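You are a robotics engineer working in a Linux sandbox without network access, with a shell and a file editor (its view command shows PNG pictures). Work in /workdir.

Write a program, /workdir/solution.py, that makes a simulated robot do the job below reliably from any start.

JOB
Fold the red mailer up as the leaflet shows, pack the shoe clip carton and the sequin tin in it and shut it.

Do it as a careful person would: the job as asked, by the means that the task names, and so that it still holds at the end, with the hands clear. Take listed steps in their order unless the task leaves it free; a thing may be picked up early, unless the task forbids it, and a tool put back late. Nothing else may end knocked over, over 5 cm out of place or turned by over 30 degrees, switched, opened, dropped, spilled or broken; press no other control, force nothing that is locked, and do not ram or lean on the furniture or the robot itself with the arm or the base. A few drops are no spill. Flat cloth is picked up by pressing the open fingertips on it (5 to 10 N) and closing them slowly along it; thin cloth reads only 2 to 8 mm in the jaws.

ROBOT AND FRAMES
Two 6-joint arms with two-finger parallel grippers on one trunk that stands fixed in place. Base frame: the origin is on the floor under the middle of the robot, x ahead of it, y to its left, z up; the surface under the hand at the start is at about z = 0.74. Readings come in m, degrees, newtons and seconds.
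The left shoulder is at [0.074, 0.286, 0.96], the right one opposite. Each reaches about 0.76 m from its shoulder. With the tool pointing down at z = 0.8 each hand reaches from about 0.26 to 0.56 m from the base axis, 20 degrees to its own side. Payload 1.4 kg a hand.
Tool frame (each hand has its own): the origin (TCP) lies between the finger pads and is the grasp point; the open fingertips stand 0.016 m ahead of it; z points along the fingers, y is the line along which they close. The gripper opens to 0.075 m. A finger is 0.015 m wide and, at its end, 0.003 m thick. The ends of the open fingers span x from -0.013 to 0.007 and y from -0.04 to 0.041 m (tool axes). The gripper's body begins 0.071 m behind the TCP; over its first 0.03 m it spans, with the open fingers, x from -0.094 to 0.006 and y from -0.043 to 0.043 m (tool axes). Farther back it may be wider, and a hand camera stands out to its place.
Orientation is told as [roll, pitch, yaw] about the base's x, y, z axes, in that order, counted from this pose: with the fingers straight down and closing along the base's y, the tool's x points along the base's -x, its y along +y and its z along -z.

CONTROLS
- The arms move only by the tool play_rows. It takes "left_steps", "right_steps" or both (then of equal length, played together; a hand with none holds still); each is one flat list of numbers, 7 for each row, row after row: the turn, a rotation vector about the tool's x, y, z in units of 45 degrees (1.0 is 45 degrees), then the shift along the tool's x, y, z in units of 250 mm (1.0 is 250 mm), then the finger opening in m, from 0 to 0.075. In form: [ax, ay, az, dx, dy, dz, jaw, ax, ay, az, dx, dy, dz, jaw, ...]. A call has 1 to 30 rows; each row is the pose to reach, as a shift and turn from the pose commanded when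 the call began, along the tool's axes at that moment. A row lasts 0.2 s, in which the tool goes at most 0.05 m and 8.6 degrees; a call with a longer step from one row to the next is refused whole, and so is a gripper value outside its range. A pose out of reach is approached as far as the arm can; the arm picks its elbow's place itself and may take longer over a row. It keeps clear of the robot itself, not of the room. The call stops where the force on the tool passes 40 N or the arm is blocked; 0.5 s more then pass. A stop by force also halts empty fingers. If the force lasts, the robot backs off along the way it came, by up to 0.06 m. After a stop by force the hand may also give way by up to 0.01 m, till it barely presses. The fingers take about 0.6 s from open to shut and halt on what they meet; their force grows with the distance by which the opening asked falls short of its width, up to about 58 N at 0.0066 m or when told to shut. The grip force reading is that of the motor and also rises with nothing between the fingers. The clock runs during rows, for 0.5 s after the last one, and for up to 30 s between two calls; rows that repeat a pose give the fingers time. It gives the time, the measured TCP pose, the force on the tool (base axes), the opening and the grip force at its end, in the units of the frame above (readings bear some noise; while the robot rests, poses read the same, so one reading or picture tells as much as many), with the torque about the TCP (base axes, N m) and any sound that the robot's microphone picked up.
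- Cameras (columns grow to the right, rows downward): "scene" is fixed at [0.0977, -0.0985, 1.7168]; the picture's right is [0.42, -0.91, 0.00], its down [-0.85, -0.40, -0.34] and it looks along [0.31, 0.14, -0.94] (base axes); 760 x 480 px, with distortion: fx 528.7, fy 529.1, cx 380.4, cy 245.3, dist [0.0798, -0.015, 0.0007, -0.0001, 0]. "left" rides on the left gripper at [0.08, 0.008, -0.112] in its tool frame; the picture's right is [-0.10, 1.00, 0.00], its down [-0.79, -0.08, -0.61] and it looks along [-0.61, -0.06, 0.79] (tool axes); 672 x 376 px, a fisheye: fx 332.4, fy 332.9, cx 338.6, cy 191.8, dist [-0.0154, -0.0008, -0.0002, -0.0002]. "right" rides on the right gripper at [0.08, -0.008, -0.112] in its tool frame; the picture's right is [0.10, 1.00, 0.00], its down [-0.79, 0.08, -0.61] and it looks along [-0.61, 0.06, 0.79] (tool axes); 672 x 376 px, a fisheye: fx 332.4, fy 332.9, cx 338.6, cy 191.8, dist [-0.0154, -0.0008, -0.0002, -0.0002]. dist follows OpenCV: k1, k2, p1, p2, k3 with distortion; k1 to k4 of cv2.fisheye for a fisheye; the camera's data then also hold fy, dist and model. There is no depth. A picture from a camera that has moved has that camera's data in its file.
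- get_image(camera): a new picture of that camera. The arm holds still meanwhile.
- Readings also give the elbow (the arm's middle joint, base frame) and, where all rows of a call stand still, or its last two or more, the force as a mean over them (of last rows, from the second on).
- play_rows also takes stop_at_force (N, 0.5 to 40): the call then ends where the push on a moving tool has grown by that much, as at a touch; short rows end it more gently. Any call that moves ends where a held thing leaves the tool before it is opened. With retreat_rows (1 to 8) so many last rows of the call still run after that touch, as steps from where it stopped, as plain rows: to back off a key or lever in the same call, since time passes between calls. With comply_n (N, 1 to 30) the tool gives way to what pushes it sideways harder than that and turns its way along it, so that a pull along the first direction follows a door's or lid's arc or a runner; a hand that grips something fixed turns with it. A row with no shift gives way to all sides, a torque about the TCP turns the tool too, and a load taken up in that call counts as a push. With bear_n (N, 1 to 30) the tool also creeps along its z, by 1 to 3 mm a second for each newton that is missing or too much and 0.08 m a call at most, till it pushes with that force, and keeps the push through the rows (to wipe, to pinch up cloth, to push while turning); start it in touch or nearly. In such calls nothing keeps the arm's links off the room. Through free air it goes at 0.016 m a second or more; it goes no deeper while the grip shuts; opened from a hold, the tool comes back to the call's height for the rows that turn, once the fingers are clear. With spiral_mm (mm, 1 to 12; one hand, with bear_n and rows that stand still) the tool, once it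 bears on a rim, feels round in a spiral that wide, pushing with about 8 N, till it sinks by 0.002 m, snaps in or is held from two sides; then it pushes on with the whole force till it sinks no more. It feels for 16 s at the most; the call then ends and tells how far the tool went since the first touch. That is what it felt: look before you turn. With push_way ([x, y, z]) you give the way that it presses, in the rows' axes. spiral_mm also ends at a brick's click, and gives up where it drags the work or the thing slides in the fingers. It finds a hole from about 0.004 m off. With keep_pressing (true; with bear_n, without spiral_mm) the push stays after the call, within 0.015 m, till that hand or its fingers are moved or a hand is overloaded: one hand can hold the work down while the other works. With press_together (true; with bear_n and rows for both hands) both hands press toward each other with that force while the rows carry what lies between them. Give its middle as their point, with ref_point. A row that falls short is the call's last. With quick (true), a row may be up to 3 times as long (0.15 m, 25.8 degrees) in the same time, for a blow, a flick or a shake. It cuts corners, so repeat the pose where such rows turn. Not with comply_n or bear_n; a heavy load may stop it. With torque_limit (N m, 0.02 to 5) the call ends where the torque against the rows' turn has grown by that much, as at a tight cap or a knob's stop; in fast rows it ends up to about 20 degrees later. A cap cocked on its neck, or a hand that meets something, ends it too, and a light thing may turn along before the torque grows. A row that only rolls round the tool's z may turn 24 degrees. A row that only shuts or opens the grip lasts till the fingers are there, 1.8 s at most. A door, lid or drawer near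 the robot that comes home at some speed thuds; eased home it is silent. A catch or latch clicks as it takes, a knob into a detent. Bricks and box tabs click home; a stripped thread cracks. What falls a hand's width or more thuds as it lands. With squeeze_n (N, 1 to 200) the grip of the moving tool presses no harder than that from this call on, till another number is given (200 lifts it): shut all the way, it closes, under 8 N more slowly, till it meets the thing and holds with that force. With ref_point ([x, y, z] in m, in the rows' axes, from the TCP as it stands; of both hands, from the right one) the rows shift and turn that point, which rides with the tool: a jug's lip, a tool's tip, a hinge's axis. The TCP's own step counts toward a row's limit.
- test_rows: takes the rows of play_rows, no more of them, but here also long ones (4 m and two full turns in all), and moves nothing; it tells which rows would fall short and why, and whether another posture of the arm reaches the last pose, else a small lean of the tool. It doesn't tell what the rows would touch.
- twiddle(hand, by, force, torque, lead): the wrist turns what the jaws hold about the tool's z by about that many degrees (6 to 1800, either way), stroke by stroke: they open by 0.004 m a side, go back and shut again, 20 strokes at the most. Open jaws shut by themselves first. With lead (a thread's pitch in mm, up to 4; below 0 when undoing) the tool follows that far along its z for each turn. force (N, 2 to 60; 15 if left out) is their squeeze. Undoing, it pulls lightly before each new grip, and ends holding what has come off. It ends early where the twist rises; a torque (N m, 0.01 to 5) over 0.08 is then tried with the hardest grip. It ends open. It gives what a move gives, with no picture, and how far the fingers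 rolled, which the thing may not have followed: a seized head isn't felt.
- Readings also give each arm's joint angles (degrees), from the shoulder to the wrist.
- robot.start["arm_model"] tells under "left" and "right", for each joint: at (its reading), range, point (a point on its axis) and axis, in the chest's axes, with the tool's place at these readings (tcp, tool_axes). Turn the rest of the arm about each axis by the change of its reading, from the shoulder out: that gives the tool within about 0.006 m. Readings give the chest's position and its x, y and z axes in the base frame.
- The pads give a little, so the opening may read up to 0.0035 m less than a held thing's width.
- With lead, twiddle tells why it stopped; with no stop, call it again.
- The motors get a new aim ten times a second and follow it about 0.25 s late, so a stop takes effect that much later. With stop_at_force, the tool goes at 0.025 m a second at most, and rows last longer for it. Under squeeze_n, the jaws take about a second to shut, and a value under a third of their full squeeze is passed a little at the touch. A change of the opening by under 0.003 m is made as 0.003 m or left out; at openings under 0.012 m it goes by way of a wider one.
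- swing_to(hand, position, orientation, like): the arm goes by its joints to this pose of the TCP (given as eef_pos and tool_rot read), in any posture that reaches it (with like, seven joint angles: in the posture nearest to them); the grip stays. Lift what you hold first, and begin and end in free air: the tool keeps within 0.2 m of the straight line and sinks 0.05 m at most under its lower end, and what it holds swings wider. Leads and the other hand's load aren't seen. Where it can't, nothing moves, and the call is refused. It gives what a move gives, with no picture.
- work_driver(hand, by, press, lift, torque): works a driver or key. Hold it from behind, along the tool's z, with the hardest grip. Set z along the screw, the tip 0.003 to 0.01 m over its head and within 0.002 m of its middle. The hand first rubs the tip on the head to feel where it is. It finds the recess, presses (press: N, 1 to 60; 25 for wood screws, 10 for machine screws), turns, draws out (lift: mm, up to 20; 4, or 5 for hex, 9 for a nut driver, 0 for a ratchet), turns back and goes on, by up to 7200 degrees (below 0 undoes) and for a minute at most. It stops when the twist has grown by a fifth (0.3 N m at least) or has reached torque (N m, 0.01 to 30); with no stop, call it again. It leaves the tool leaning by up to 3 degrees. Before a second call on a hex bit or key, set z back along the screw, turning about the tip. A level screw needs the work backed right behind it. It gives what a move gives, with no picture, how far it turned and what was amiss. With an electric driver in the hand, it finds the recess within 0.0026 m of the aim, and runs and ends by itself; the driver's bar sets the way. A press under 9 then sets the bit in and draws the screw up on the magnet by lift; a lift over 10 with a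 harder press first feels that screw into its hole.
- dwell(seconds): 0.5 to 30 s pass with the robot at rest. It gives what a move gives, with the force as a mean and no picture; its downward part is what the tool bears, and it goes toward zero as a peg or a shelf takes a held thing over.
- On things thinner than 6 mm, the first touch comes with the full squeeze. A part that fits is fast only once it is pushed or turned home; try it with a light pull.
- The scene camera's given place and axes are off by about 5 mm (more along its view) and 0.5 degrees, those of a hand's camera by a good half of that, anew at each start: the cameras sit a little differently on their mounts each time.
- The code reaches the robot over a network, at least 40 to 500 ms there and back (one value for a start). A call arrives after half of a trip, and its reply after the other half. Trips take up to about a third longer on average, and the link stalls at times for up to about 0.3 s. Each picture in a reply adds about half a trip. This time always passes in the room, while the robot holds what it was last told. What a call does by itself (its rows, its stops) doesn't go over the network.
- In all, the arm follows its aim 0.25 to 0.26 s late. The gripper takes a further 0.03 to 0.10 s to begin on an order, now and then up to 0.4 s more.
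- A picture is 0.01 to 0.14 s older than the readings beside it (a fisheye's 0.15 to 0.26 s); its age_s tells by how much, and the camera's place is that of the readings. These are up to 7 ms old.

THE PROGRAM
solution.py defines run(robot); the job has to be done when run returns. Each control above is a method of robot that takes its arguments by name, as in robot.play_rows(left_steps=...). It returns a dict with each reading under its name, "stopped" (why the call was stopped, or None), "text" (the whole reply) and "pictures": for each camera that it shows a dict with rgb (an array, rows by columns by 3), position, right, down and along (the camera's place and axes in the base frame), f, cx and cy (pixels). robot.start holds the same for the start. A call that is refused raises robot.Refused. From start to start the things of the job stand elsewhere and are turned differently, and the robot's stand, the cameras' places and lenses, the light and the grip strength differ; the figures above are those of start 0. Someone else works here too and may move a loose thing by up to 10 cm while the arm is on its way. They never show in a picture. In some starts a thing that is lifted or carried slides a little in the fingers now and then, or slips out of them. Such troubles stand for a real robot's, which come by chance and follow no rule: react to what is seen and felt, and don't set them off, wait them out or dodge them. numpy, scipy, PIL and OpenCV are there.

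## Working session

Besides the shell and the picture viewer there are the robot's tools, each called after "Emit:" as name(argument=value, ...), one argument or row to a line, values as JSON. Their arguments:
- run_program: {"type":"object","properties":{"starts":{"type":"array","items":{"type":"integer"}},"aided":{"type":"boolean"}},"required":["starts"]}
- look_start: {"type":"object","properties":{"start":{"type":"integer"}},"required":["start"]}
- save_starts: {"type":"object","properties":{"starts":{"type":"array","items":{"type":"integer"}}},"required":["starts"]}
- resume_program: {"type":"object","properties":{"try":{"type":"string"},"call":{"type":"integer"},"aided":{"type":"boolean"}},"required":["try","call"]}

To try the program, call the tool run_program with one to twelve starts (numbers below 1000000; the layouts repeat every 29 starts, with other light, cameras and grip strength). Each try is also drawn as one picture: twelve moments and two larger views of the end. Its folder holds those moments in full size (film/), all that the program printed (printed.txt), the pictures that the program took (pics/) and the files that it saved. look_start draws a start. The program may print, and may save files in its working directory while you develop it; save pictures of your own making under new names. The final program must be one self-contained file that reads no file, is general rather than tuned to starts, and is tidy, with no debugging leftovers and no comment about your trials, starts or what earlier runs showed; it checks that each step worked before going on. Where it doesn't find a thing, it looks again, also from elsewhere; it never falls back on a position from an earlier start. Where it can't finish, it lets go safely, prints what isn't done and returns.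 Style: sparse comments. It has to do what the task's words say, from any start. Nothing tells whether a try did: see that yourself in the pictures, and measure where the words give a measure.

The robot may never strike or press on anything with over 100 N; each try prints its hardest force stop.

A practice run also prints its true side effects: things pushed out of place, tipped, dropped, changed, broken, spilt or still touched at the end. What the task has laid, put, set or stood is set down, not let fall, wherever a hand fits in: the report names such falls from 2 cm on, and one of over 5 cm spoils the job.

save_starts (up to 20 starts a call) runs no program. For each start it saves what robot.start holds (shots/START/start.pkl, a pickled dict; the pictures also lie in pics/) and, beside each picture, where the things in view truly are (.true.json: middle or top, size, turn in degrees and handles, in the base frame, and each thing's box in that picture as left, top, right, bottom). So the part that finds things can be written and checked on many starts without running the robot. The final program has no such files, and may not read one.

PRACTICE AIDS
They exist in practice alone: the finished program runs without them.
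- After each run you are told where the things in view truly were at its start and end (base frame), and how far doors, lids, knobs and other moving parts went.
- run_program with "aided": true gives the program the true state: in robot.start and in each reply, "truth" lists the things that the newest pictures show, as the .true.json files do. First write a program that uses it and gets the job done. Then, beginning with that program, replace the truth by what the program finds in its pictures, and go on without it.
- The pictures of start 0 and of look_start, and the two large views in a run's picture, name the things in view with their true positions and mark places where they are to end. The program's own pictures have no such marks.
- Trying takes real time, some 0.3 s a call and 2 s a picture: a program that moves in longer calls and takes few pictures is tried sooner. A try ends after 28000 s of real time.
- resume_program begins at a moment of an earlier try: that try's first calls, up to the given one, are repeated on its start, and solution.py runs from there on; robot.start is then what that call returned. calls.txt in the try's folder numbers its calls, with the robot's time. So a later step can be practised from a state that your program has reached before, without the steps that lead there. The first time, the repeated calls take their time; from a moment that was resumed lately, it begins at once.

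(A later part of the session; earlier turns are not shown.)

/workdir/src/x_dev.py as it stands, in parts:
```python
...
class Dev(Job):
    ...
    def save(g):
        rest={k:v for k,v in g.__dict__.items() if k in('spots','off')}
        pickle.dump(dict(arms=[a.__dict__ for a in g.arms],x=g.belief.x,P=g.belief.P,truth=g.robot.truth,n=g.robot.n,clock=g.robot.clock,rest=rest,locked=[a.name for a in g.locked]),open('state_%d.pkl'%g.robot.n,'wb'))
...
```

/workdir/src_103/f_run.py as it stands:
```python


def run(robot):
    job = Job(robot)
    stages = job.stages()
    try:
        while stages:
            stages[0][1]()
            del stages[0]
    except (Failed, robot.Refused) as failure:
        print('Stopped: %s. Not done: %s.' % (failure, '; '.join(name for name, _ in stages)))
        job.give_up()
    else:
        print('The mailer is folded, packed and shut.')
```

```bash
cd /workdir && cat src/e_pack.py src/f_run.py; cat src/x_dev.py
```

```text
class Packer(Folder):
    """From the open box to the shut one."""

    def __init__(self, robot):
        super().__init__(robot)
        self.carried = None

    def withdraw(self):
        """An item that is still in a hand is put back on the table first."""
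        carried, self.carried = self.carried, None
        if carried:
            arm, name, lean = carried
            self.wait(1)
            p, berth = self.aim(arm).p, self.grip_at(arm, self.berth(arm), 0, 0).p
            height = 105 if p[2] > 40 or abs(p[1]) < 110 else p[2]
            if arm.width > WIDTHS[name] - 6:
                with suppress(Failed):
                    self.go({arm: [To(vec(*p[:2], height)), To(vec(*berth[:2], height))]}, 15)
                    self.set_down(arm, name, lean)
        super().withdraw()

    def find(self, name, first=0):
        """Look for an item from one place after another."""
        found = []
        for x, y, back in np.roll(VANTAGES, -first, 0):
            for arm in self.arms:
                self.travel(arm, self.fixed(arm, vec(x, y, 200), hand(0, back, 5), 0), hold=1)
            found += [self.shoot(arm).spot(name, *TABLE_TOP) for arm in self.arms]
            if max(found)[0] > 0.58:
                break
        if max(found)[0] < MATCH:
            found.append(self.shoot(None).spot(name, *TABLE_TOP))
        self.demand(max(found)[0] > MATCH, 'the %s is nowhere to be seen' % name)
        return vec(*max(found)[1:])

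    def grip_at(self, arm, spot, yaw, lean):
        return self.fixed(arm, vec(spot[0], spot[1] * arm.side, 4 + 5 * abs(sin(lean))), rot(Z, yaw) @ hand(0, lean), OPEN)

    def ease(self, arm, w):
        """How comfortable a waypoint is for the arm."""
        w = self.world(arm, w)
        q, miss = arm.solve(w.p, w.R, HOME)
        margin = np.degrees(np.minimum(q - arm.limits[:, 0], arm.limits[:, 1] - q)).min()
        room = self.room(arm, [arm.solve(w.p + 25 * Z, w.R, q)[0]], [w.jaw])[0]
        return min(margin, 18) + min(np.degrees(q[2]), 70) + min(room, 15) + 8 * w.R[1, 0] * arm.side - 10 * miss

    def take(self, name, leans):
        """Grip an item and lift it a little."""
        for attempt in range(5):
            spot = self.spots.pop(name) if name in self.spots else self.find(name, attempt)
            arm = self.left if spot[1] > 0 else self.right
            yaws = (-70, -40, 0) if name == 'tin' else wrap(spot[2] * arm.side + vec(0, 180))
            yaw, lean = max(((yaw, lean) for yaw in yaws for lean in leans),
                            key=lambda way: self.ease(arm, self.grip_at(arm, spot, *way)) - abs(way[1] - leans[0]) / 4)
            w = self.grip_at(arm, spot, yaw, lean)
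            self.travel(arm, To(w.p + 50 * Z, w.R, OPEN), hold=2)
            score, *seen = self.shoot(arm).spot(name, spot, 130)
            turn = 0 if name == 'tin' else wrap(2 * (seen[2] * arm.side - yaw)) / 2
            if score > MATCH:
                self.spots[name] = vec(*seen)
                if np.linalg.norm(seen[:2] - spot[:2]) < 25 and abs(turn) < 13:
                    break
        else:
            raise Failed('the %s is not where it seemed to be' % name)
        w = self.grip_at(arm, seen, yaw + turn, lean)
        self.go({arm: [To(w.p + 24 * Z, w.R)]}, 10)
        self.settle(arm, within=2)
        self.go({arm: [w]}, 8, hold=1)
        self.settle(arm, within=2)
        del self.spots[name]
        self.demand(abs(self.shut(arm, 20 if name == 'tin' else 14) - WIDTHS[name]) < 5, 'the %s is not between the fingers' % name)
        self.carried = arm, name, lean
        self.go({arm: [To(w.p + 10 * Z, step=8), To(w.p + 22 * Z)]})
        return self.carried

    def berth(self, arm):
        """A place for an item beside the room that the folding takes."""
        poses = unfold(self.belief.place, self.belief.angles)
        edge = max((PANELS[name].outline @ R[1] * arm.side).max() + t[1] * arm.side for name, (R, t) in poses.items())
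        return vec(410, max(385, edge + 62) * arm.side)

    def set_down(self, arm, name, lean):
        spot = self.berth(arm)
        w = self.grip_at(arm, spot, -40, lean)
        self.go({arm: [To(w.p + 22 * Z, w.R)]}, 20)
        self.settle(arm, within=3)
        self.go({arm: [To(w.p + Z)]}, 8, hold=1)
        self.carried = None
        self.go({arm: [To(jaw=OPEN), To(), To(), To(w.p + 20 * Z, step=10), To(w.p + 50 * Z)]}, hold=1)
        score, *seen = self.shoot(arm).spot(name, spot, 130)
        self.demand(score > MATCH, 'the %s is not where it was set down' % name)
        self.spots[name] = vec(*seen)

    def set_aside(self, name):
        for _ in range(5):
            try:
                if name not in self.spots:
                    self.spots[name] = self.find(name)
                x, y, _ = self.spots[name]
                if abs(y) > 365 and abs(x - 410) < 40:
                    return
                self.set_down(*self.take(name, (0, 15, -15, 30, -30)))
            except Failed as failure:
                self.recover(failure)
        raise Failed('the %s cannot be set aside' % name)

    def put_in(self, arm, name, lean, floor):
        R = hand(-90, 13, lean)
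        p = vec(10, 0, floor + 11 + 5 * abs(sin(lean)))
        self.go({arm: [To(vec(-5, 215, 40), R), To(vec(-10, 170, 100)), To(vec(-10, 0, 100))]}, 24)
        self.go({arm: [To(vec(2, 0, 76))]}, 10)
        self.settle(arm)
        self.demand(arm.width > 30, 'the %s has slipped' % name)
        self.go({arm: [To(p)]}, 8, hold=1)
        self.settle(arm, within=2)
        self.carried = None
        self.go({arm: [To(jaw=arm.width + 9), To(), To(), To(p + [-4, 0, 30], step=8), To(vec(-8, 0, 105))]}, 15, hold=1)

    def inside(self, spot):
        return (np.abs(rot(Z, -self.belief.place[2])[:2, :2] @ (spot[:2] - self.belief.place[:2])) < [45, 72]).all()

    def pack(self, name, floor):
        for _ in range(4):
            try:
                arm, _, lean = self.take(name, (15, 0, 30))
                self.put_in(arm, name, lean, floor)
                score, *seen = self.shoot(arm).spot(name, self.belief.place, 100, floor)
                self.park(arm)
                if score > 0.2 and self.inside(vec(*seen)):
                    return
            except Failed as failure:
                self.recover(failure)
            self.inspect(self.left)
            self.spots[name] = self.find(name)
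            if self.inside(self.spots[name]):
                del self.spots[name]
                return
        raise Failed('the %s does not get into the mailer' % name)

    def wing(self, arm):
        name = 'left wing'
        self.hold_front(arm, (417, 0, 0))
        rest, back, lid = (self.angle(arm, n) for n in (name, 'back', 'lid'))
        stances = (0, -90, 0, 62), (60, -90, 10, 62), (120, -90, 35, 58), (165, -90, 48, 41)
        fresh = np.interp(rest, [10, 30], [1, 0])

        def shape(t):
            # A fresh crease is stiff enough to pull the back wall and the lid forward.
            moment = np.interp(t - rest, [0, 15, 35, 80], [0, 110, 160, 170])
            nod, give = fresh * vec(*keyed(t, (0, 0, 0), (30, 4, 6), (60, 4.5, 4), (90, 2.5, 2), (120, 0, 0)))
            give -= np.interp(t, [90, 120, 160, 180], [0, 1, 6, 8])
            return against(name, (162, 77.2 + 38), hand(*keyed(t, *stances)),
                           {'back': back + nod * moment / 160, 'lid': lid + give, name: t}, moment)

        w, T, _ = shape(rest)
        w = To(w.p - 10 * T[:, 2], w.R, 0)
        self.travel(arm, behind(w, 35))
        self.go({arm: [w]}, 10)
        self.sweep({arm: shape}, beyond(rest, 30, 45, 60, 75, 90, 120, 145, 165, 180), limit=1.5)
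        self.wait(12)  # Held long, the crease sets, and the wings later back the tuck flap.
        back = unloaded(shape, 150, 130, 110, 88)
        self.expect(arm, {name: 93})
        self.go({arm: back + [To(back[-1].p + 20 * Y), behind(To(back[-1].p + 20 * Y, back[-1].R), 20)]}, 14)
        self.park(arm)
        self.release(self.other(arm))

    def tuck(self, arm):
        """Take the tuck flap by its faces and turn it about its crease while the lid gives way backward."""
        self.hold_front(arm, (440, 0, 0))
        back, lid, rest = (self.angle(arm, name) for name in ('back', 'lid', 'tuck'))

        def shape(t):
            tuck, lean, on_tuck, on_lid = keyed(
                t, (0, rest, lid, 0, 0), (14, rest + 14, lid, 260, 0), (45, 45, -6, 270, 150), (70, 70, -16, 280, 250),
                (124, 124, -47, 280, 280), (160, 95, -22, 0, 0), (185, 72, -8, 0, 0), (200, 58, 6, -60, -150))
            angles = {'back': back, 'lid': lean, 'tuck': tuck}
            tip, T = outside('tuck', (234, 9), angles)
            push = (on_tuck + on_lid) / 100 * vec(cos(lean), 0, sin(lean))
            R = hand(-90, back + lean + tuck - 90, 38)
            return To(tip + CARD / 2 * T[:, 2], R, 0, np.r_[push, np.cross(T @ [-24, 0, 0], push) - on_tuck * Y]), T, angles

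        w, = unloaded(shape, 0)
        self.travel(arm, To(w.p + 42 * Z + 20 * Y, rot(Y, -6) @ w.R, 40))
        self.go({arm: [To(w.p, w.R)]}, 12, hold=1)
        self.settle(arm)
        self.demand(self.shut(arm, 45) < 6, 'the tuck flap is not between the fingers')
        self.sweep({arm: shape}, [0, 20, 45, 70, 97, 124])
        self.wait(2)
        self.sweep({arm: shape}, [124, 185, 200], limit=0)
        self.expect(arm, {'tuck': 60, 'lid': -1}, 5)
        p = self.aim(arm).p
        self.go({arm: [To(jaw=30, load=0 * Z), To(), To(), To(p + [5, 25, 10]), To(p + [10, 100, 14])]}, 15)
        self.park(arm)
        self.carry(self.other(arm), CLOSING_PLACE)
        self.release(self.other(arm))

    def lower_lid(self, front):
        """One hand bends the tuck flap in from the front while the other brings the lid down from behind."""
        rear = self.other(front)
        lid, tuck = self.angle(front, 'lid'), self.angle(front, 'tuck')

        def angles(t):
            least, bent = keyed(t, (0, lid, tuck), (8, lid + 5, max(tuck + 10, 76)), (16, lid + 12, max(tuck + 15, 87)),
                                (32, 25, 97), (48, 42, 109), (64, 56, 117), (80, 67, 112))
            return {'back': 90, 'lid': max(least, lid + min(t, 8) / 2), 'tuck': bent}

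        def on_tuck(t):
            reach, lean, moment = keyed(t, (0, 32, 18, 0), (8, 33, 18, 30), (16, 34, 20, 75), (32, 35, 24, 125),
                                        (48, 35, 28, 180), (64, 35, 31, 235), (80, 26, 32, 170))
            return against('tuck', (210 + reach, 0), hand(-68, lean, 30), angles(t), moment)

        def on_lid(t):
            reach, lean, moment, lead = keyed(t, (16, 48, -30, 0, 0), (32, 39, -25, 80, 3), (48, 32, -20, 210, 4),
                                              (64, 32, -16, 270, 4), (80, 32, -16, 280, 3))
            return against('lid', (110.2 + reach, 0), hand(-20, lean, 45), {'back': 90, 'lid': angles(t)['lid'] + lead}, moment)

        behind_lid, = unloaded(on_lid, 16)
        self.travel(rear, To(behind_lid.p + [36, 10, 15], behind_lid.R, 0))
        w, T, _ = on_tuck(0)
        self.travel(front, To(w.p - 28 * T[:, 2], w.R, 0))
        self.go({front: [To(w.p - 10 * T[:, 2])], rear: [To(behind_lid.p + 22 * X)]}, 8)
        self.settle(front, rear, within=2)
        self.sweep({front: on_tuck}, [0, 0, 8, 16], limit=1.5)
        self.go({rear: [behind_lid]}, 8)
        self.sweep({front: on_tuck, rear: on_lid}, range(16, 81, 8), limit=2.5)
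        self.expect(front, {'lid': 75, 'tuck': 100})
        p = self.aim(front).p
        self.go({front: [To(p + [-8, 0, 4], load=0 * Z), To(p + [-10, 8, 45], hand(-68, 24, 30)), To(vec(-32, 12, 112))]}, 8)
        self.go({front: [To(vec(-32, 12, 80), load=-2 * Z)]}, 8)
        self.go({rear: [To(load=0 * Z), To(self.aim(rear).p + [12, 5, 25])]}, 12)

    def close(self, arm):
        if self.angle(arm, 'lid') < 25:
            self.bring(CLOSING_PLACE, arm)
        if self.angle(arm, 'lid') < 62:
            self.lower_lid(arm)
        else:
            self.travel(arm, To(vec(-32, 12, 125), hand(-68, 24, 30), 0))
        self.go({arm: [To(vec(-34, 12, 63), load=-4 * Z), To(load=-7 * Z), To(load=-10 * Z)]}, 6, hold=2)
        self.wait(2)
        self.expect(arm, {'lid': 91, 'tuck': 88})
        self.go({arm: self.lift_off(arm, 50)})


class Job(Packer):
    def prepare(self):
        self.survey()
        self.calibrate((20, 130, 120, 0, 10, 90), (60, 120, 90, 30, 35, 110), (-20, 110, 60, -30, 45, 80),
                       (-40, 135, 70, -85, 5, 90))
        for name in WIDTHS:
            self.set_aside(name)
        self.inspect(self.left)
        self.bring(BLANK_PLACE, self.left)
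        self.calibrate((40, 130, 50, -10, 25, 170), (50, 125, 80, 20, 35, 110), (-20, 115, 55, -45, 45, 80),
                       (-40, 135, 60, -85, 5, 90))
        self.park()

    def work(self, place, step, arm, done, doubtful):
        """Repeat a step with the mailer at its place each time."""
        def placed(arm):
            self.bring(place, self.other(arm))
            if not done():
                step(arm)

        self.repeat(placed, arm, done, doubtful, 7)

    def raise_walls(self):
        def until(place, step, arm, name, least, *others):
            self.work(place, step, arm, lambda: self.angle(arm, name) > least, [name, *others])

        left, right = self.arms
        until(BLANK_PLACE, self.prise_front, left, 'front', 8)
        until(BLANK_PLACE, self.lift_front, left, 'front', 40)
        until(BLANK_PLACE, self.prise_wing, left, 'left wing', 8)
        until(BLANK_PLACE, self.lift_back, left, 'back', 31, 'left wing')
        until(FRONT_PLACE, partial(self.bend, 'front'), right, 'front', 78, 'left front ear', 'right front ear')
        until(BACK_PLACE, partial(self.bend, 'back'), left, 'back', 66, 'left back ear', 'left wing')

    def turn_ears_in(self):
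        names = 'left back ear', 'left front ear'
        for arm in self.arms:
            self.repeat(self.ears, arm, lambda: min(self.angle(arm, name) for name in names) > EAR_IN, ['back', *names])

    def fold_sides(self):
        names = 'left outer', 'left top', 'left inner'
        for arm, place in zip(self.arms, SIDE_PLACES):
            self.work(place, self.prise_side, arm, lambda: sum(self.angle(arm, name) for name in names) > 9, names[2:])
            self.work(place, self.raise_side, arm, lambda: self.angle(arm, names[0]) > 22, names[::2])
            self.work(place, partial(self.lock_side, place), arm, lambda: arm in self.locked and self.angle(arm, names[0]) > 80,
                      ['left top', 'back'])

    def pack_items(self):
        self.bring(BOX_PLACE, self.right)
        self.pack('carton', CARD)
        self.inspect(self.left)
        self.pack('tin', CARD + 17)
        self.inspect(self.left)

    def bend_flaps(self):
        for arm in self.arms:
            self.repeat(self.wing, arm, lambda: self.angle(arm, 'left wing') > 78, ['lid', 'left wing'])
        self.repeat(self.tuck, self.left, lambda: self.angle(self.left, 'tuck') > 42, ['lid', 'tuck'])

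    def shut_lid(self):
        self.repeat(self.close, self.right, lambda: self.angle(self.right, 'lid') > 84, ['lid'])

    def give_up(self):
        try:
            self.withdraw()
            self.park()
        except (Failed, self.robot.Refused) as failure:
            print('The hands stay where they are: %s.' % failure)

    def stages(self):
        return [('laying the blank out', self.prepare), ('raising the front and back walls', self.raise_walls),
                ('turning the ears in', self.turn_ears_in), ('folding the side walls', self.fold_sides),
                ('packing the carton and the tin', self.pack_items), ('bending the wings and the tuck flap', self.bend_flaps),
                ('shutting the lid', self.shut_lid)]


def run(robot):
    job = Job(robot)
    stages = job.stages()
    for i, (name, stage) in enumerate(stages):
        try:
            stage()
        except (Failed, robot.Refused) as failure:
            print('Stopped: %s. Not done: %s.' % (failure, '; '.join(left for left, _ in stages[i:])))
            job.give_up()
            return
        print('Done: %s.' % name)
    print('The mailer is folded, packed and shut.')


import re, pickle, os, sys, time, copy
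np.set_printoptions(precision=1, suppress=True, linewidth=220)
def ab(n): return ''.join(w[0] for w in n.split()) if ' ' in n else n[:2].replace('li','lid')
def ang(base=None,**k):
    a=np.zeros(16) if base is None else np.array(base,float)
    for n,v in k.items(): a[[ab(c) for c in CREASES].index(n)]=v
    return a
def ii(p): return '[%s]'%' '.join('%d'%round(x) for x in p)
TRUE={n:'red mailer '+(n+' wall' if n in('front','back') or n.endswith(('outer','inner')) else n.replace('top','wall top').replace('wing','lid wing').replace('tuck','tuck flap')) for n in CREASES}
_print=print
def print(*a,**k):
    if 'Dry' in globals() or 'samples' in globals() or globals().get('LOUD'): return _print(*a,**k)
    with open('log.txt','a') as f: _print(*a,file=f,**k)
class Spy:
    def __init__(s,robot):
        s._r=robot; s.start=robot.start; s.Refused=robot.Refused; s.truth={}; s.fresh=[]; s.n=0; s.clock=0; s.take(robot.start); s.shots=[]; s.last=np.zeros(16); s.lastp=np.zeros(4); s.text=''
    def take(s,r):
        s.clock=r.get('clock',s.clock); s.text=r['text']
        if 'truth' in r:
            for t in r['truth']: s.truth[t['name']]=t
            s.fresh=[t['name'] for t in r['truth']]
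        return r
    def __getattr__(s,k):
        def f(**a):
            s.n+=1; return s.take(getattr(s._r,k)(**a))
        return f
    def place(s):
        m=s.truth['red mailer']; return np.array([m['centre'][0]*1e3,m['centre'][1]*1e3,wrap(m['yaw']+90)])
    def item(s,n):
        for k,t in s.truth.items():
            if k.endswith(n): return np.array([t['centre'][0]*1e3,t['centre'][1]*1e3,t.get('yaw') or 0])
    def now(s): return np.array([s.truth[TRUE[n]]['now'] if TRUE[n] in s.truth else 0 for n in CREASES])
    def news(s):
        if 'red mailer' not in s.truth: return ''
        a=s.now(); k=np.abs(a-s.last)>1.5; s.last=np.where(k,a,s.last); p=np.r_[s.place(),s.truth['red mailer'].get('tilt') or 0]
        t=' '.join('%s%.0f'%(ab(n),x) for n,x,c in zip(CREASES,a,k) if c)
        if np.abs(p-s.lastp).max()>1.5: s.lastp=p; t+=' box'+ii(p)
        return t
class Dev(Job):
    fix=True; quiet=True; keep=True
    def __init__(g,robot):
        if robot.start['clock']>0: g.restore(Spy(robot))
        else: super().__init__(Spy(robot)); g.off=None
        g.L,g.R=g.arms
    def save(g):
        rest={k:v for k,v in g.__dict__.items() if k in('spots','off')}
        pickle.dump(dict(arms=[a.__dict__ for a in g.arms],x=g.belief.x,P=g.belief.P,truth=g.robot.truth,n=g.robot.n,clock=g.robot.clock,rest=rest,locked=[a.name for a in g.locked]),open('state_%d.pkl'%g.robot.n,'wb'))
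    def restore(g,spy):
        import base64; s=min((pickle.loads(base64.b64decode(t)) for t in STATES),key=lambda s:abs(s['clock']-spy.clock)+np.abs(s['arms'][0]['q']-Arm(spy.start,'left').q).sum()*99); g.robot=spy; spy.n=s['n']; spy.truth={**s['truth'],**spy.truth}; g.heard=''
        g.left,g.right=g.arms=[Arm.__new__(Arm) for _ in 'lr']; g.spots={}; g.carried=None; g.stops=0; g.off=s.get('more',{}).get('off'); g.__dict__.update(s.get('rest',{}))
        for a,d in zip(g.arms,s['arms']): a.__dict__.update(d)
        g.locked={a for a in g.arms if a.name in s.get('locked',())}
        g.belief=Belief(g.arms); g.belief.x[:]=s['x']; g.belief.P=s['P']
        if abs(s['clock']-spy.clock)>2: print('CLOCK',s['clock'],spy.clock)
    def variant(g,arm):
        k=(int(abs(g.robot.start['left_eef_pos'][0])*1e4)+(arm.side>0))%3; print('VARIANT',k)
        return [(3.5,3.5,2,1),(5,6,4,1),(4,5,3,1.25)][k]
    def where(g):
        f=sys._getframe(2); o=[]
        while f and f.f_code.co_name!='run':
            if f.f_code.co_name not in('go','wait','move','look','tell','see','sweep','settle','travel','shut','shoot','<listcomp>','<genexpr>','demand'): o.append(f.f_code.co_name)
            f=f.f_back
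        return o[0] if o else 'run'
    def tell(g,tag,arms=(),force=False):
        t=''; news=g.robot.news(); heard=re.sub(r'stops so far: \d+(, the hardest at \d+ N)?','',g.heard[getattr(g,'told',0) if len(g.heard)>=getattr(g,'told',0) else 0:]).strip()[:130]
        for a in arms:
            e=g.axes(a).T@(a.pose()[0]-a.aim[0]); t+=' %s%se%s'%(a.name[0],ii(g.aim(a).p),ii(e))+(' MISS%.0f'%a.miss if getattr(a,'miss',0)>1 else '')+(' w%.1f'%a.width if abs(a.width-a.jaw)>2 else '')+(' F%.0f'%F if (F:=np.linalg.norm(eval((re.findall(a.name+r'_ft_force: (.*)',g.robot.text) or ['0'])[0])))>24 else '')
            force|=F>30 or np.abs(e).max()>9 or getattr(a,'miss',0)>1
        g.save()
        if news or heard or force or not g.quiet: print('#%d %s%s | %s %s'%(g.robot.n,tag,t,news,heard))
        g.told=len(g.heard)
        if hasattr(g,'watch') and np.abs(g.robot.place()-g.watch[0]).max()>g.watch[1]: del g.watch; raise Stop('box moved')
    def move(g,paths,*a,**k):
        ok=super().move(paths,*a,**k); g.tell(g.where(),list(paths)); return ok
    def wait(g,s=.5): super().wait(s); g.tell('wait')
    def shoot(g,arm):
        v=super().shoot(arm); b=g.belief
        g.robot.shots.append(dict(n=g.robot.n,name=arm.name if arm else 'scene',where=g.where(),x=b.x.copy(),P=b.P.copy(),arms=[(a.q,a.lead,a.width) for a in g.arms],loads=[a.load for a in g.arms],truth=copy.deepcopy(g.robot.truth),fresh=g.robot.fresh,now=g.robot.now()))
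        pickle.dump(g.robot.shots,open('shots.pkl','wb')); spot=v.spot
        def told(name,*a):
            r=spot(name,*a); t=g.robot.item(name)
            print('#%d %s spot %s %s %.2f %s err%s'%(g.robot.n,g.where(),arm.name[0] if arm else 's',name,r[0],ii(r[1:]),'' if t is None else ii(np.r_[r[1:3]-t[:2],wrap(2*(r[3]-t[2]))/2*(name!='tin')]))); return r
        v.spot=told; return v
    def compare(g,tag,ok=True):
        b=g.belief
        if 'red mailer' not in g.robot.truth: g.tell(tag+ii(b.place)+ii(b.angles),force=True); return ok
        off=b.place-g.robot.place(); da=b.angles-g.robot.now(); jump=0*off if g.off is None else off-g.off
        bad=np.abs(jump*[1,1,2]).max()>7 or not ok; wrong=(np.abs(da)>np.where([n.endswith(('top','inner')) for n in CREASES],25,10))
        g.tell('%s %s off%s %s'%(tag,'' if ok else 'NOFIT',off,' '.join('%s%+.0f'%(ab(n),d) for n,d in zip(CREASES,da) if abs(d)>4))+(' WRONG' if bad or wrong.any() else ''),force=True)
        if g.fix and g.off is not None:
            if bad: b.reset(b.PLACE,g.robot.place()+g.off,[2,2,1])
            for i in np.nonzero(wrong)[0]: b.reset([b.ANGLES.start+i],g.robot.now()[i],2)
            ok=True
        if not bad: g.off=off
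        g.save(); return ok
    def see(g,arms,doubtful):
        t=time.process_time(); n=len(g.robot.shots); ok=super().see(arms,doubtful)
        for s in g.robot.shots[n:]: s['group']=n; s['doubtful']=[CREASES[g.crease(arms[0],name)] for name in doubtful]
        pickle.dump(g.robot.shots,open('shots.pkl','wb'))
        return g.compare('%s see%.2f t%.0f'%(g.where(),getattr(g.belief,'share',0),time.process_time()-t),ok)
    def calibrate(g,*a):
        super().calibrate(*a); g.off=None; g.compare('calibrated '+str([a.errors[:6] for a in g.arms]).replace('array',''))
    def demand(g,c,t):
        if not c: print('#%d DEMAND %s:'%(g.robot.n,g.where()),t,g.robot.text[-150:] if 'short' in t else '')
        if not c and getattr(g,'strict',False): raise Stop(t)
        super().demand(c,t)
    def play_stages(g,a=0,b=9):
        try:
            for name,f in g.stages()[a:b]:
                print('== #%d t%.0f %s'%(g.robot.n,g.robot.clock,name)); f()
        except (Failed,Stop) as e: print('FAILED',e); _print('FAILED',name,e)
        _print(g.robot.n,ii(g.robot.now()))
        print('== #%d t%.0f end'%(g.robot.n,g.robot.clock),ii(g.robot.place()) if g.robot.truth else '',ii(g.robot.now()))
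class Stop(Exception): pass
```

```bash
cd /workdir && sed -n 130,343p src/a_core.py; ls runs/104_start127 runs/104_start127/pics | tail -40; cat runs/104_start127/printed.txt
```

```text
            axes[i], points[i] = R @ self.axes[i], R @ self.points[i] + t
            R = R @ spin(self.axes[i], q[i] - self.zero[i])
            t = points[i] - R @ self.points[i]
        return R @ self.tip + t, R @ self.tool, axes, points

    def torques(self, q, load):
        p, _, axes, points = self.forward(q)
        return np.cross(axes, p - points) @ load[:3] + axes @ load[3:]

    def burden(self, q):
        """How the joints' friction grows with the weight that they bear."""
        p, R, axes, points = self.forward(q)
        centre = p - 130 * R[:, 2]
        return np.array([1, 0.15 + abs(np.cross(axes[1], points[2] + points[3] + centre - 3 * points[1])[2]) / 1100,
                         1, 1, 0.75 + abs(np.cross(axes[4], centre - points[4])[2]) / 130, 1])

    def band(self, q):
        """How far each joint's command has to run ahead of it."""
        return self.lead * np.where(self.lead > 0, *self.slack) * self.burden(q)

    def lacking(self):
        """The push that would take the fingertips the rest of the way to their aim."""
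        J = np.array([self.torques(self.q, np.r_[e, 0, 0, 0]) for e in np.eye(3)])
        return np.linalg.solve(J / STIFFNESS @ J.T, self.aim[0] - self.pose()[0])

    def inverse(self, p, R, q, margin=-0.05, offset=0.0):
        low, high = self.limits[:, 0] + margin, self.limits[:, 1] - margin
        for _ in range(40):
            at, turn, axes, points = self.forward(q + offset)
            miss = np.r_[p - at, 100 * np.radians(log(R @ turn.T))]
            if miss @ miss < 1e-4:
                break
            J = np.vstack([np.cross(axes, at - points).T, 100 * axes.T])
            pull = J.T @ miss
            J[:, ((q <= low) & (pull < 0)) | ((q >= high) & (pull > 0))] = 0
            step = np.linalg.solve(J.T @ J + 10 * np.eye(6), J.T @ miss)
            if np.abs(step).max() < 1e-5:
                break
            q = np.clip(q + step * min(1, 0.4 / np.abs(step).max()), low, high)
        return q, np.linalg.norm(miss)

    def offset(self, q, errors):
        p, R, axes, points = self.forward(q)
        weight = 14 * np.cross(axes, p - 130 * R[:, 2] - points)[:, 2]
        return np.radians(errors[:6]) - FLEX * (weight + np.cross(axes, p - points) @ self.load[:3] + axes @ self.load[3:])

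    def pose(self, q=None, errors=None):
        """Where the fingertips truly are."""
        q = self.q - PLAY * self.lead if q is None else q
        e = self.errors if errors is None else errors
        p, R = self.forward(q + self.offset(q, e))[:2]
        tilt = exp([e[9], e[10], 0])
        return self.points[0] + tilt @ (p - self.points[0]) + e[6:9] + e[17:20], exp(e[20:]) @ tilt @ R

    def solve(self, p, R, q):
        e = self.errors
        tilt = exp([e[9], e[10], 0])
        p = self.points[0] + tilt.T @ (p - self.points[0] - e[6:9] - e[17:20])
        return self.inverse(p, tilt.T @ exp(e[20:]).T @ R, q, 0.045, self.offset(q, e))

    def balls(self, q, jaw, true=False):
        p, R, axes, points = self.forward(q + self.offset(q, self.errors) * true)
        s, d = self.side, (points[3] - points[2]) / np.linalg.norm(points[3] - points[2])
        frames = np.array([R * [1, s, 1]] + [np.c_[x, y, z] for x, y, z in (
            (s * axes[4], np.cross(axes[4], R[:, 2]), -R[:, 2]),
            (s * axes[4], s * axes[3], s * np.cross(axes[4], axes[3])), (d, s * axes[3], np.cross(d, axes[3])))])
        link = BALLS[:, 0].astype(int)
        local = BALLS[:, 1:4] + BALLS[:, 4:5] * jaw / 2 * Y
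        origins = np.array([p, *points[[5, 3, 2]]]) + (self.pose(q)[0] - p) * true
        return np.einsum('nij,nj->ni', frames[link], local) + origins[link]

    def camera(self, p, R, errors):
        place, turn = MOUNT[self.name]
        return p + R @ (place + errors[11:14]), R @ exp(errors[14:17]) @ exp(turn)


class To:
    """A waypoint of the fingertips; what is left out stays. load is a push, or a push and a moment."""

    def __init__(self, p=None, R=None, jaw=None, load=None, step=None):
        self.p, self.R, self.jaw, self.step = p, R, jaw, step
        self.load = None if load is None else np.r_[load, np.zeros(6)][:6]


class Rig:
    def __init__(self, robot):
        self.robot = robot
        self.left, self.right = self.arms = [Arm(robot.start, n) for n in ('left', 'right')]
        self.heard = ''

    def note(self, reply):
        for arm in self.arms:
            arm.read(reply)
        self.heard += ' '.join(line for line in reply['text'].split('\n')
                               if not line.startswith(('clock', 'left_', 'right_', 'chest', 'left joints', 'right joints')))
        return reply

    def wait(self, seconds=0.5):
        self.note(self.robot.dwell(seconds=seconds))

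    def anchor(self, arm):
        """Make the commanded pose known again."""
        q = arm.q
        p, R = arm.forward(q)[:2]
        try:
            self.note(self.robot.swing_to(
                hand=arm.name, position=((p - R @ TIP) / 1e3).tolist(),
                orientation=Rotation.from_matrix(R @ DOWN).as_euler('xyz', degrees=True).tolist()))
        except self.robot.Refused:
            return
        arm.sent, arm.adrift = q, False
        arm.lead, arm.load, arm.aim = np.zeros(6), np.zeros(6), arm.pose()

    def sample(self, paths, step):
        last = {arm: (*arm.aim, arm.jaw, arm.load) for arm in paths}
        rows = {arm: [] for arm in paths}
        for i in range(max(map(len, paths.values()))):
            goal, count = {}, 1
            for arm, path in paths.items():
                w = path[i] if i < len(path) else To()
                goal[arm] = [old if new is None else new
                             for old, new in zip(last[arm], (w.p, w.R, w.jaw, w.load))]
                pace = w.step or step
                far = np.linalg.norm(goal[arm][0] - last[arm][0]) / pace
                turn = np.linalg.norm(log(last[arm][1].T @ goal[arm][1])) / min(7, pace / 2)
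                count = max(count, int(np.ceil(max(far, turn) - 0.05)))
            for arm in paths:
                (p, R, _, load), (p1, R1, jaw, load1) = last[arm], goal[arm]
                w = log(R.T @ R1)
                rows[arm] += [(p + (p1 - p) * f, R @ exp(w * f), jaw, load + (load1 - load) * f)
                              for f in np.arange(1, count + 1) / count]
            last = goal
        return rows

    def move(self, paths, step=30.0, hold=0, **options):
        """Play the waypoints, leading each joint by its friction's dead band."""
        rows = self.sample(paths, step)
        at = {arm: arm.solve(*arm.aim, arm.q)[0] if arm.load.any() else arm.q for arm in paths}
        begin = dict(at)
        jaw = {arm: arm.jaw for arm in paths}
        push = {arm: arm.torques(arm.q, arm.load) / STIFFNESS for arm in paths}
        wanted, plan = {}, {arm: [] for arm in paths}
        for arm in paths:
            q, wanted[arm] = arm.q, []
            for p, R, _, arm.load in rows[arm]:
                q = arm.solve(p, R, q)[0]
                wanted[arm].append(q)
        for k in range(len(rows[arm])):
            reverse = False
            for arm in paths:
                change = wanted[arm][k] - at[arm]
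                lead = np.where(np.abs(change) > 0.002, np.sign(change), arm.lead)
                reverse |= bool(np.any((lead != arm.lead)[:3] & (np.abs(change)[:3] > 0.005)))
                arm.lead = lead
            if reverse and step < 15:
                for arm in paths:
                    plan[arm].append((at[arm] + arm.band(at[arm]) + push[arm], jaw[arm]))
            for arm in paths:
                q = wanted[arm][k]
                ahead = LAG * (wanted[arm][min(k + 1, len(rows[arm]) - 1)] - q)
                at[arm] = np.where(np.abs(q - at[arm]) > 0.002, q, at[arm])
                jaw[arm], push[arm] = rows[arm][k][2], arm.torques(q, rows[arm][k][3]) / STIFFNESS
                plan[arm].append((at[arm] + arm.band(at[arm]) + arm.lead * PLAY + push[arm] + ahead, jaw[arm]))
        for arm in paths:
            plan[arm] += plan[arm][-1:] * hold
            p, R, arm.jaw, arm.load = rows[arm][-1]
            arm.aim, arm.travel = (p, R), wanted[arm][-1] - begin[arm]
        return self.play(plan, options)

    def play(self, plan, options):
        poses = {arm: [(arm.sent, arm.jaw)] for arm in plan}
        for k in range(len(next(iter(plan.values())))):
            parts = 1
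            for arm in plan:
                (p, R), (p1, R1) = (arm.forward(q)[:2] for q in (poses[arm][-1][0], plan[arm][k][0]))
                parts = max(parts, np.linalg.norm(p1 - p - (R1 - R) @ TIP) / 46, np.linalg.norm(log(R.T @ R1)) / 8)
            parts = int(np.ceil(parts))
            for arm in plan:
                q, (q1, jaw) = poses[arm][-1][0], plan[arm][k]
                q1 = np.clip(q1, arm.limits[:, 0] + 0.005, arm.limits[:, 1] - 0.005)
                poses[arm] += [(q + (q1 - q) * (i + 1) / parts, jaw) for i in range(parts)]
        for first in range(1, len(poses[arm]), 30):
            steps = {}
            for arm in plan:
                p0, R0 = arm.forward(arm.sent)[:2]
                steps[arm.name + '_steps'] = flat = []
                for arm.sent, jaw in poses[arm][first:first + 30]:
                    p, R = arm.forward(arm.sent)[:2]
                    flat += np.r_[log(R0.T @ R) / 45, R0.T @ (p - p0 - (R - R0) @ TIP) / 250, jaw / 1e3].tolist()
            reply = self.note(self.robot.play_rows(**steps, **options))
            short = [arm for arm in self.arms if reply['stopped'] or arm.name + ' hand out of reach' in reply['text']]
            for arm in short:
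                arm.sent, arm.aim, arm.adrift = arm.q.copy(), arm.pose(), True
                arm.lead, arm.load = np.zeros(6), np.zeros(6)
                if not reply['stopped']:
                    self.anchor(arm)
            if short:
                return False
        return True

    def learn(self, arm):
        """After a move through free air: adapt the dead bands to what was left over."""
        sure = (arm.travel * arm.lead > 0.002) & (arm.lead == [[1], [-1]])
        seen = np.clip((arm.sent - arm.q) * arm.lead / arm.burden(arm.q), 0.002, 0.045)
        arm.slack = arm.slack + 0.7 * (seen - arm.slack) * sure
        arm.usual = arm.usual + 0.08 * (seen - arm.usual) * sure

    def settle(self, *arms, within=1.2):
        for _ in range(3):
            arms = [arm for arm in arms if np.linalg.norm(arm.pose()[0] - arm.aim[0]) > within]
            for arm in arms:
                self.learn(arm)
            if arms:
                self.move({arm: [To()] for arm in arms}, 4)
649_left.json
649_left.png
664_left.json
664_left.png
669_left.json
669_left.png
670_right.json
670_right.png
671_scene.json
671_scene.png
682_left.json
682_left.png
701_left.json
701_left.png
702_right.json
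702_right.png
703_scene.json
703_scene.png
713_right.json
713_right.png
732_right.json
732_right.png
733_left.json
733_left.png
734_scene.json
734_scene.png
746_left.json
746_left.png
770_left.json
770_left.png
771_right.json
771_right.png
772_scene.json
772_scene.png
797_right.json
797_right.png
798_left.json
798_left.png
799_scene.json
799_scene.png
Done: laying the blank out.
Done: raising the front and back walls.
Done: turning the ears in.
Done: folding the side walls.
Backing off: a move was cut short.
Done: packing the carton and the tin.
Done: bending the wings and the tuck flap.
Done: shutting the lid.
The mailer is folded, packed and shut.
```

```bash
cd /workdir && ls runs/104_start127 runs/104_start127/pics | grep png | tr '\n' ' '; sed -n 560,680p runs/104_start127/calls.txt | cut -c1-160 | awk 'NR%1==0' | head -130
```

```text
film.png 000_left.png 000_right.png 000_scene.png 004_scene.png 005_left.png 006_right.png 008_left.png 009_right.png 012_left.png 013_right.png 015_left.png 016_right.png 019_left.png 020_right.png 021_scene.png 025_left.png 026_right.png 029_right.png 041_right.png 045_left.png 046_right.png 049_left.png 064_left.png 068_left.png 069_right.png 070_scene.png 074_left.png 075_right.png 087_left.png 088_right.png 089_scene.png 091_left.png 092_right.png 095_left.png 096_right.png 098_left.png 099_right.png 102_left.png 103_right.png 104_scene.png 110_left.png 127_left.png 128_right.png 129_scene.png 134_right.png 151_left.png 152_right.png 153_scene.png 156_left.png 169_left.png 170_right.png 171_scene.png 192_left.png 193_right.png 194_scene.png 197_left.png 198_right.png 208_left.png 209_right.png 210_scene.png 213_left.png 214_right.png 223_left.png 224_right.png 225_scene.png 239_right.png 240_left.png 241_scene.png 256_right.png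 257_left.png 258_scene.png 272_left.png 273_right.png 274_scene.png 285_left.png 297_left.png 313_left.png 314_right.png 315_scene.png 327_right.png 339_right.png 354_right.png 355_left.png 356_scene.png 359_left.png 373_left.png 374_right.png 375_scene.png 393_left.png 394_right.png 395_scene.png 428_left.png 429_right.png 430_scene.png 441_left.png 457_left.png 458_right.png 459_scene.png 473_left.png 474_right.png 475_scene.png 478_right.png 492_right.png 493_left.png 494_scene.png 508_right.png 509_left.png 510_scene.png 542_right.png 543_left.png 544_scene.png 556_right.png 569_right.png 570_left.png 571_scene.png 585_right.png 586_left.png 587_scene.png 589_right.png 591_right.png 609_right.png 614_left.png 615_right.png 616_scene.png 619_left.png 620_right.png 623_left.png 624_right.png 625_scene.png 627_left.png 641_left.png 642_right.png 643_scene.png 646_left.png 647_right.png 649_left.png 664_left.png 669_left.png 670_right.png 671_scene.png 682_left.png 701_left.png 702_right.png 703_scene.png 713_right.png 732_right.png 733_left.png 734_scene.png 746_left.png 770_left.png 771_right.png 772_scene.png 797_right.png 798_left.png 799_scene.png 560 1044.1 s play_rows
561 1045.1 s play_rows
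562 1046.1 s play_rows
563 1048.7 s play_rows
564 1049.7 s play_rows
565 1050.5 s play_rows
566 1053.6 s play_rows
567 1053.7 s get_image
568 1061.0 s play_rows
569 1061.8 s play_rows
570 1063.1 s play_rows
571 1064.3 s play_rows
572 1064.4 s get_image
573 1064.6 s get_image
574 1064.7 s get_image
575 1067.6 s play_rows
576 1070.1 s play_rows
577 1070.2 s get_image
578 1071.2 s get_image
579 1074.2 s play_rows
580 1076.7 s play_rows
581 1076.8 s get_image
582 1076.9 s get_image
583 1077.1 s get_image
584 1081.3 s play_rows
585 1081.4 s get_image
586 1082.6 s play_rows
587 1083.7 s play_rows
588 1084.5 s play_rows
589 1085.5 s play_rows
590 1087.1 s play_rows
591 1088.9 s play_rows
592 1090.0 s dwell
593 1092.2 s play_rows
594 1093.8 s dwell
595 1094.6 s swing_to
596 1095.4 s swing_to
597 1099.0 s play_rows
598 1100.2 s play_rows
599 1100.3 s get_image
600 1100.5 s get_image
601 1100.6 s get_image
602 1103.5 s play_rows
603 1105.9 s play_rows
604 1106.0 s get_image
605 1106.2 s get_image
606 1110.7 s play_rows
607 1110.8 s get_image
608 1112.3 s play_rows
609 1113.7 s play_rows
610 1115.5 s play_rows
611 1116.6 s dwell
612 1117.8 s play_rows
613 1122.4 s play_rows
614 1123.9 s play_rows
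615 1124.7 s play_rows
616 1125.5 s play_rows
617 1127.7 s play_rows
618 1128.5 s play_rows
619 1129.5 s play_rows
620 1130.5 s play_rows
621 1133.4 s play_rows
622 1133.5 s get_image
623 1140.7 s play_rows
624 1142.0 s play_rows
625 1143.2 s play_rows
626 1145.6 s play_rows
627 1145.7 s get_image
628 1145.9 s get_image
629 1146.0 s get_image
630 1150.3 s play_rows
631 1151.7 s play_rows
632 1152.7 s play_rows
633 1153.8 s play_rows
634 1154.6 s play_rows
635 1156.4 s play_rows
636 1157.5 s dwell
637 1158.9 s play_rows
638 1160.1 s play_rows
639 1161.1 s play_rows
640 1161.2 s get_image
641 1167.0 s play_rows
642 1168.7 s play_rows
643 1170.5 s play_rows
644 1171.5 s play_rows
645 1172.5 s play_rows
646 1173.5 s play_rows
647 1174.5 s play_rows
648 1176.0 s play_rows
649 1177.6 s play_rows
650 1178.8 s play_rows
651 1179.8 s play_rows
652 1192.4 s dwell
653 1196.0 s play_rows
654 1200.9 s play_rows
655 1203.5 s play_rows
656 1204.8 s play_rows
657 1209.9 s play_rows
658 1210.0 s get_image
659 1210.3 s get_image
660 1210.5 s get_image
661 1218.0 s play_rows
662 1219.7 s play_rows
663 1220.7 s play_rows
664 1221.5 s play_rows
665 1223.3 s play_rows
666 1224.4 s dwell
667 1225.6 s play_rows
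668 1226.6 s play_rows
669 1227.7 s play_rows
670 1227.8 s get_image
671 1232.9 s play_rows
672 1234.5 s play_rows
673 1236.1 s play_rows
674 1237.1 s play_rows
675 1238.1 s play_rows
676 1239.2 s play_rows
677 1240.3 s play_rows
678 1241.7 s play_rows
679 1243.3 s play_rows
680 1244.7 s play_rows
```

```bash
cd /workdir && cat > w/mont.py <<'E'
import sys
from PIL import Image, ImageDraw
out=sys.argv[1]; cols=int(sys.argv[2]); fs=sys.argv[3:]
W,H=672,376
rows=(len(fs)+cols-1)//cols
im=Image.new('RGB',(W*cols,H*rows))
for i,f in enumerate(fs):
    a=Image.open(f).convert('RGB')
    if a.size!=(W,H): a.thumbnail((W,H))
    ImageDraw.Draw(a).text((4,4),'/'.join(f.split('/')[1:]),fill=(255,255,0))
    im.paste(a,(i%cols*W,i//cols*H))
im.save(out)
E
d=runs/104_start127/pics; python w/mont.py w/m1.png 3 $d/591_right.png $d/609_right.png $d/614_left.png $d/615_right.png $d/627_left.png $d/641_left.png $d/642_right.png $d/664_left.png $d/669_left.png $d/670_right.png $d/797_right.png $d/798_left.png
```

```text
(no output)
```

View /workdir/w/m1.png

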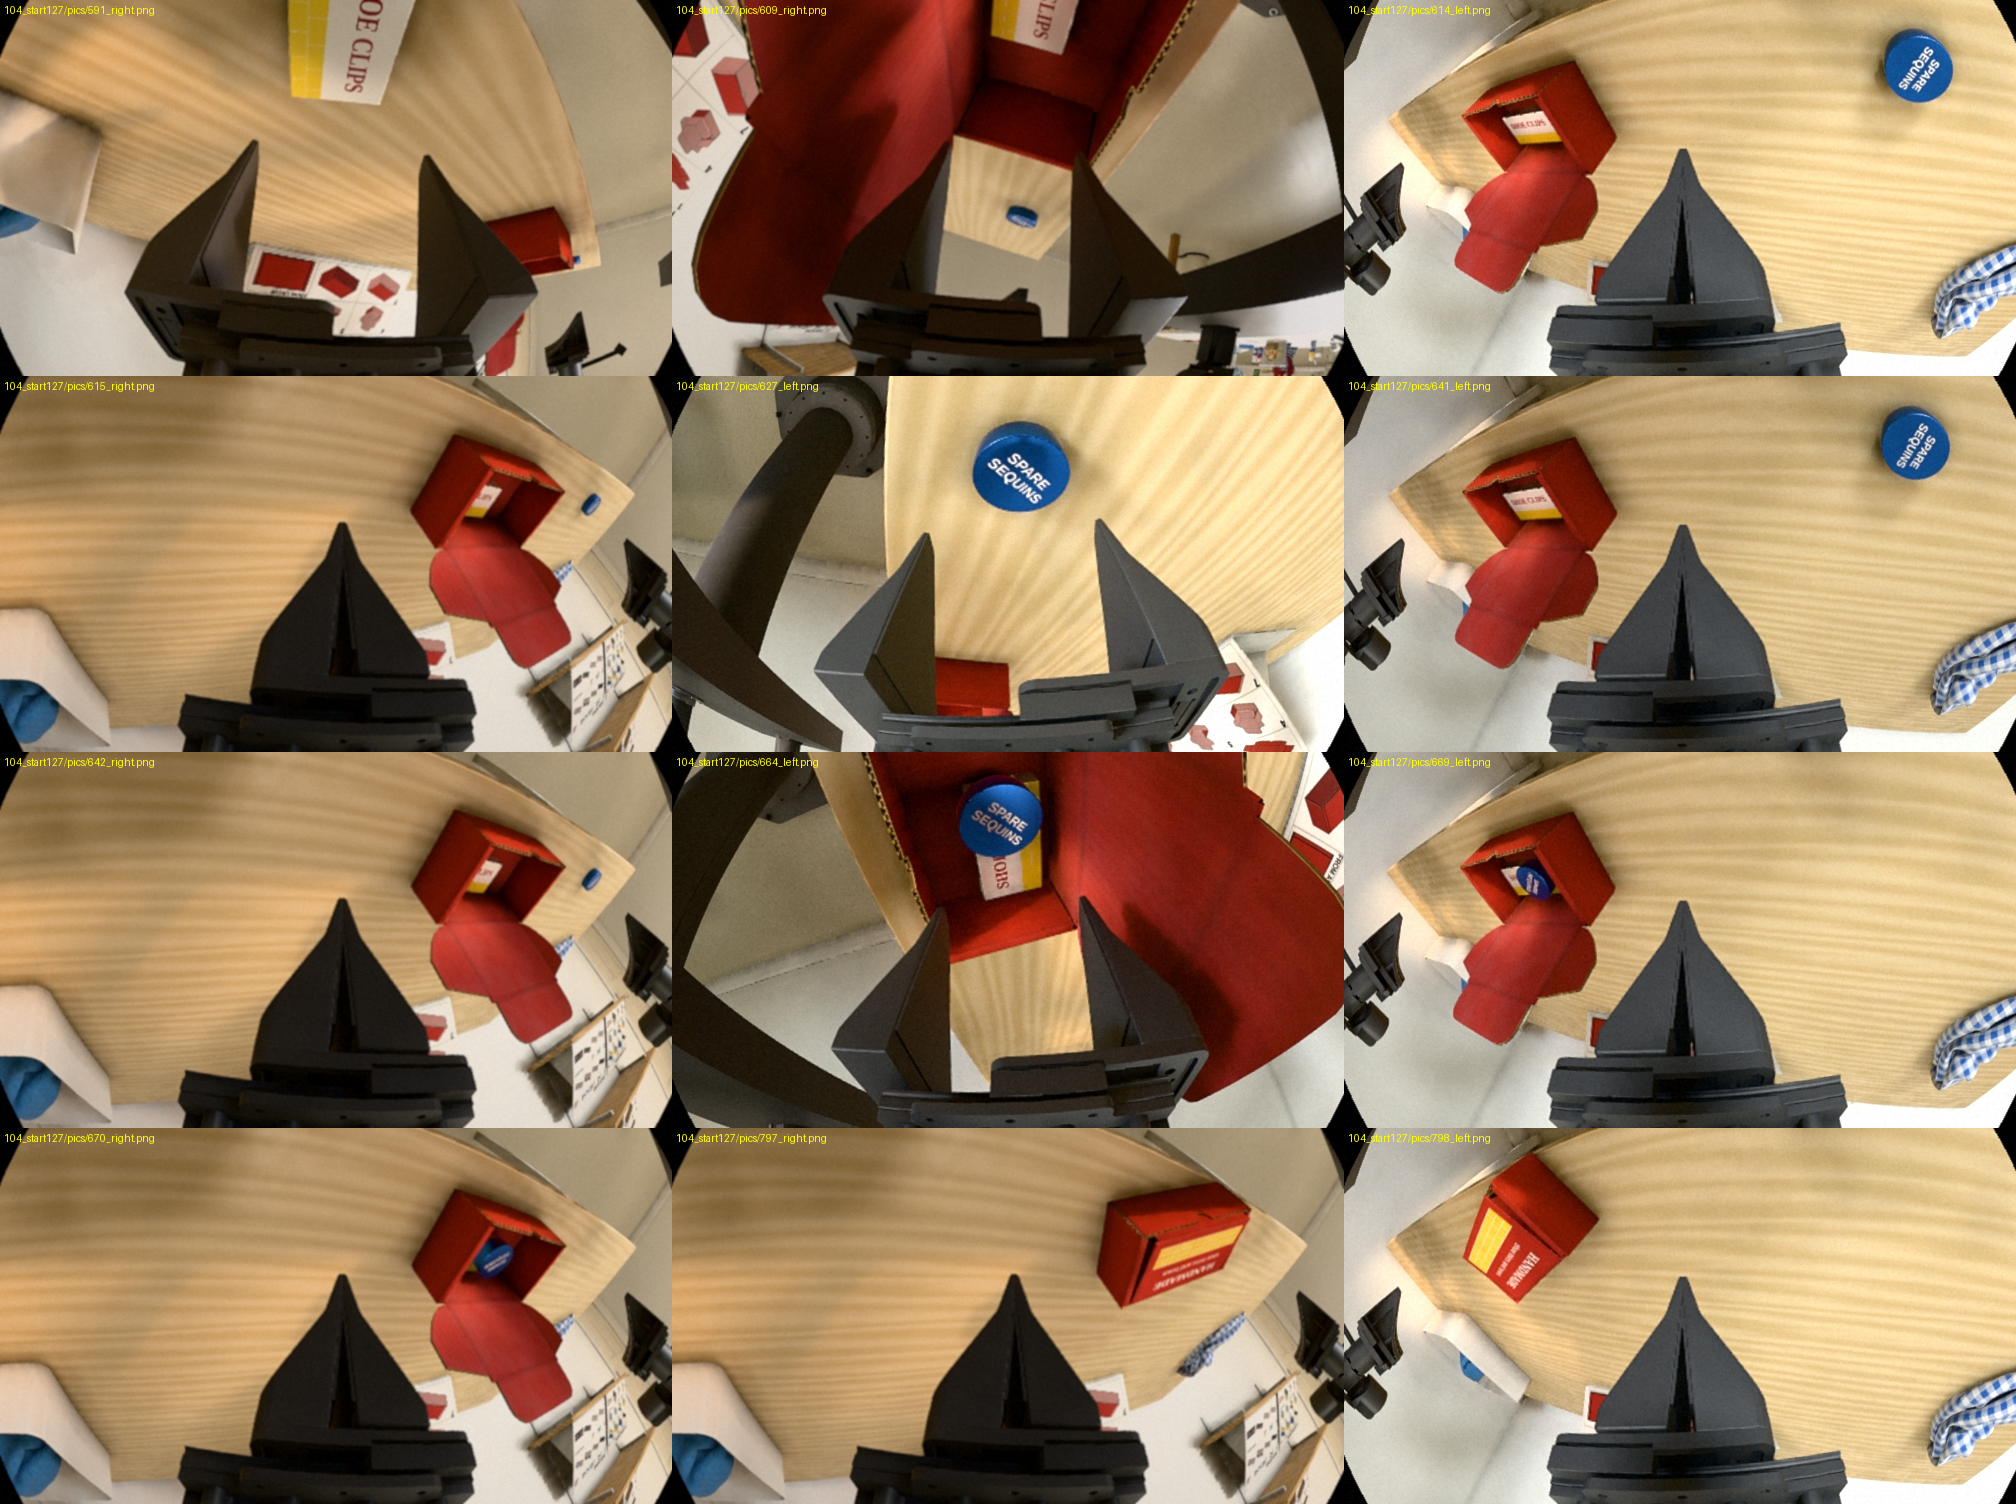

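```bash
cd /workdir && ls runs/104_start127 runs/104_start127/film; ls runs | tail -14; cat runs/104_start127/*.txt | grep -v "play_rows\|get_image\|dwell\|swing" | head -30
```

```text
runs/104_start127:
calls.txt
film
film.png
pics
printed.txt
solution.py

runs/104_start127/film:
00_0s.png
01_76s.png
02_154s.png
03_289s.png
04_460s.png
05_597s.png
06_706s.png
07_884s.png
08_1077s.png
09_1210s.png
10_1343s.png
11_1389s.png
103_start50
103_start55
104_start125
104_start126
104_start127
104_start128
104_start129
104_start130
104_start131
104_start132
104_start133
104_start134
104_start135
104_start136
Done: laying the blank out.
Done: raising the front and back walls.
Done: turning the ears in.
Done: folding the side walls.
Backing off: a move was cut short.
Done: packing the carton and the tin.
Done: bending the wings and the tuck flap.
Done: shutting the lid.
The mailer is folded, packed and shut.
```

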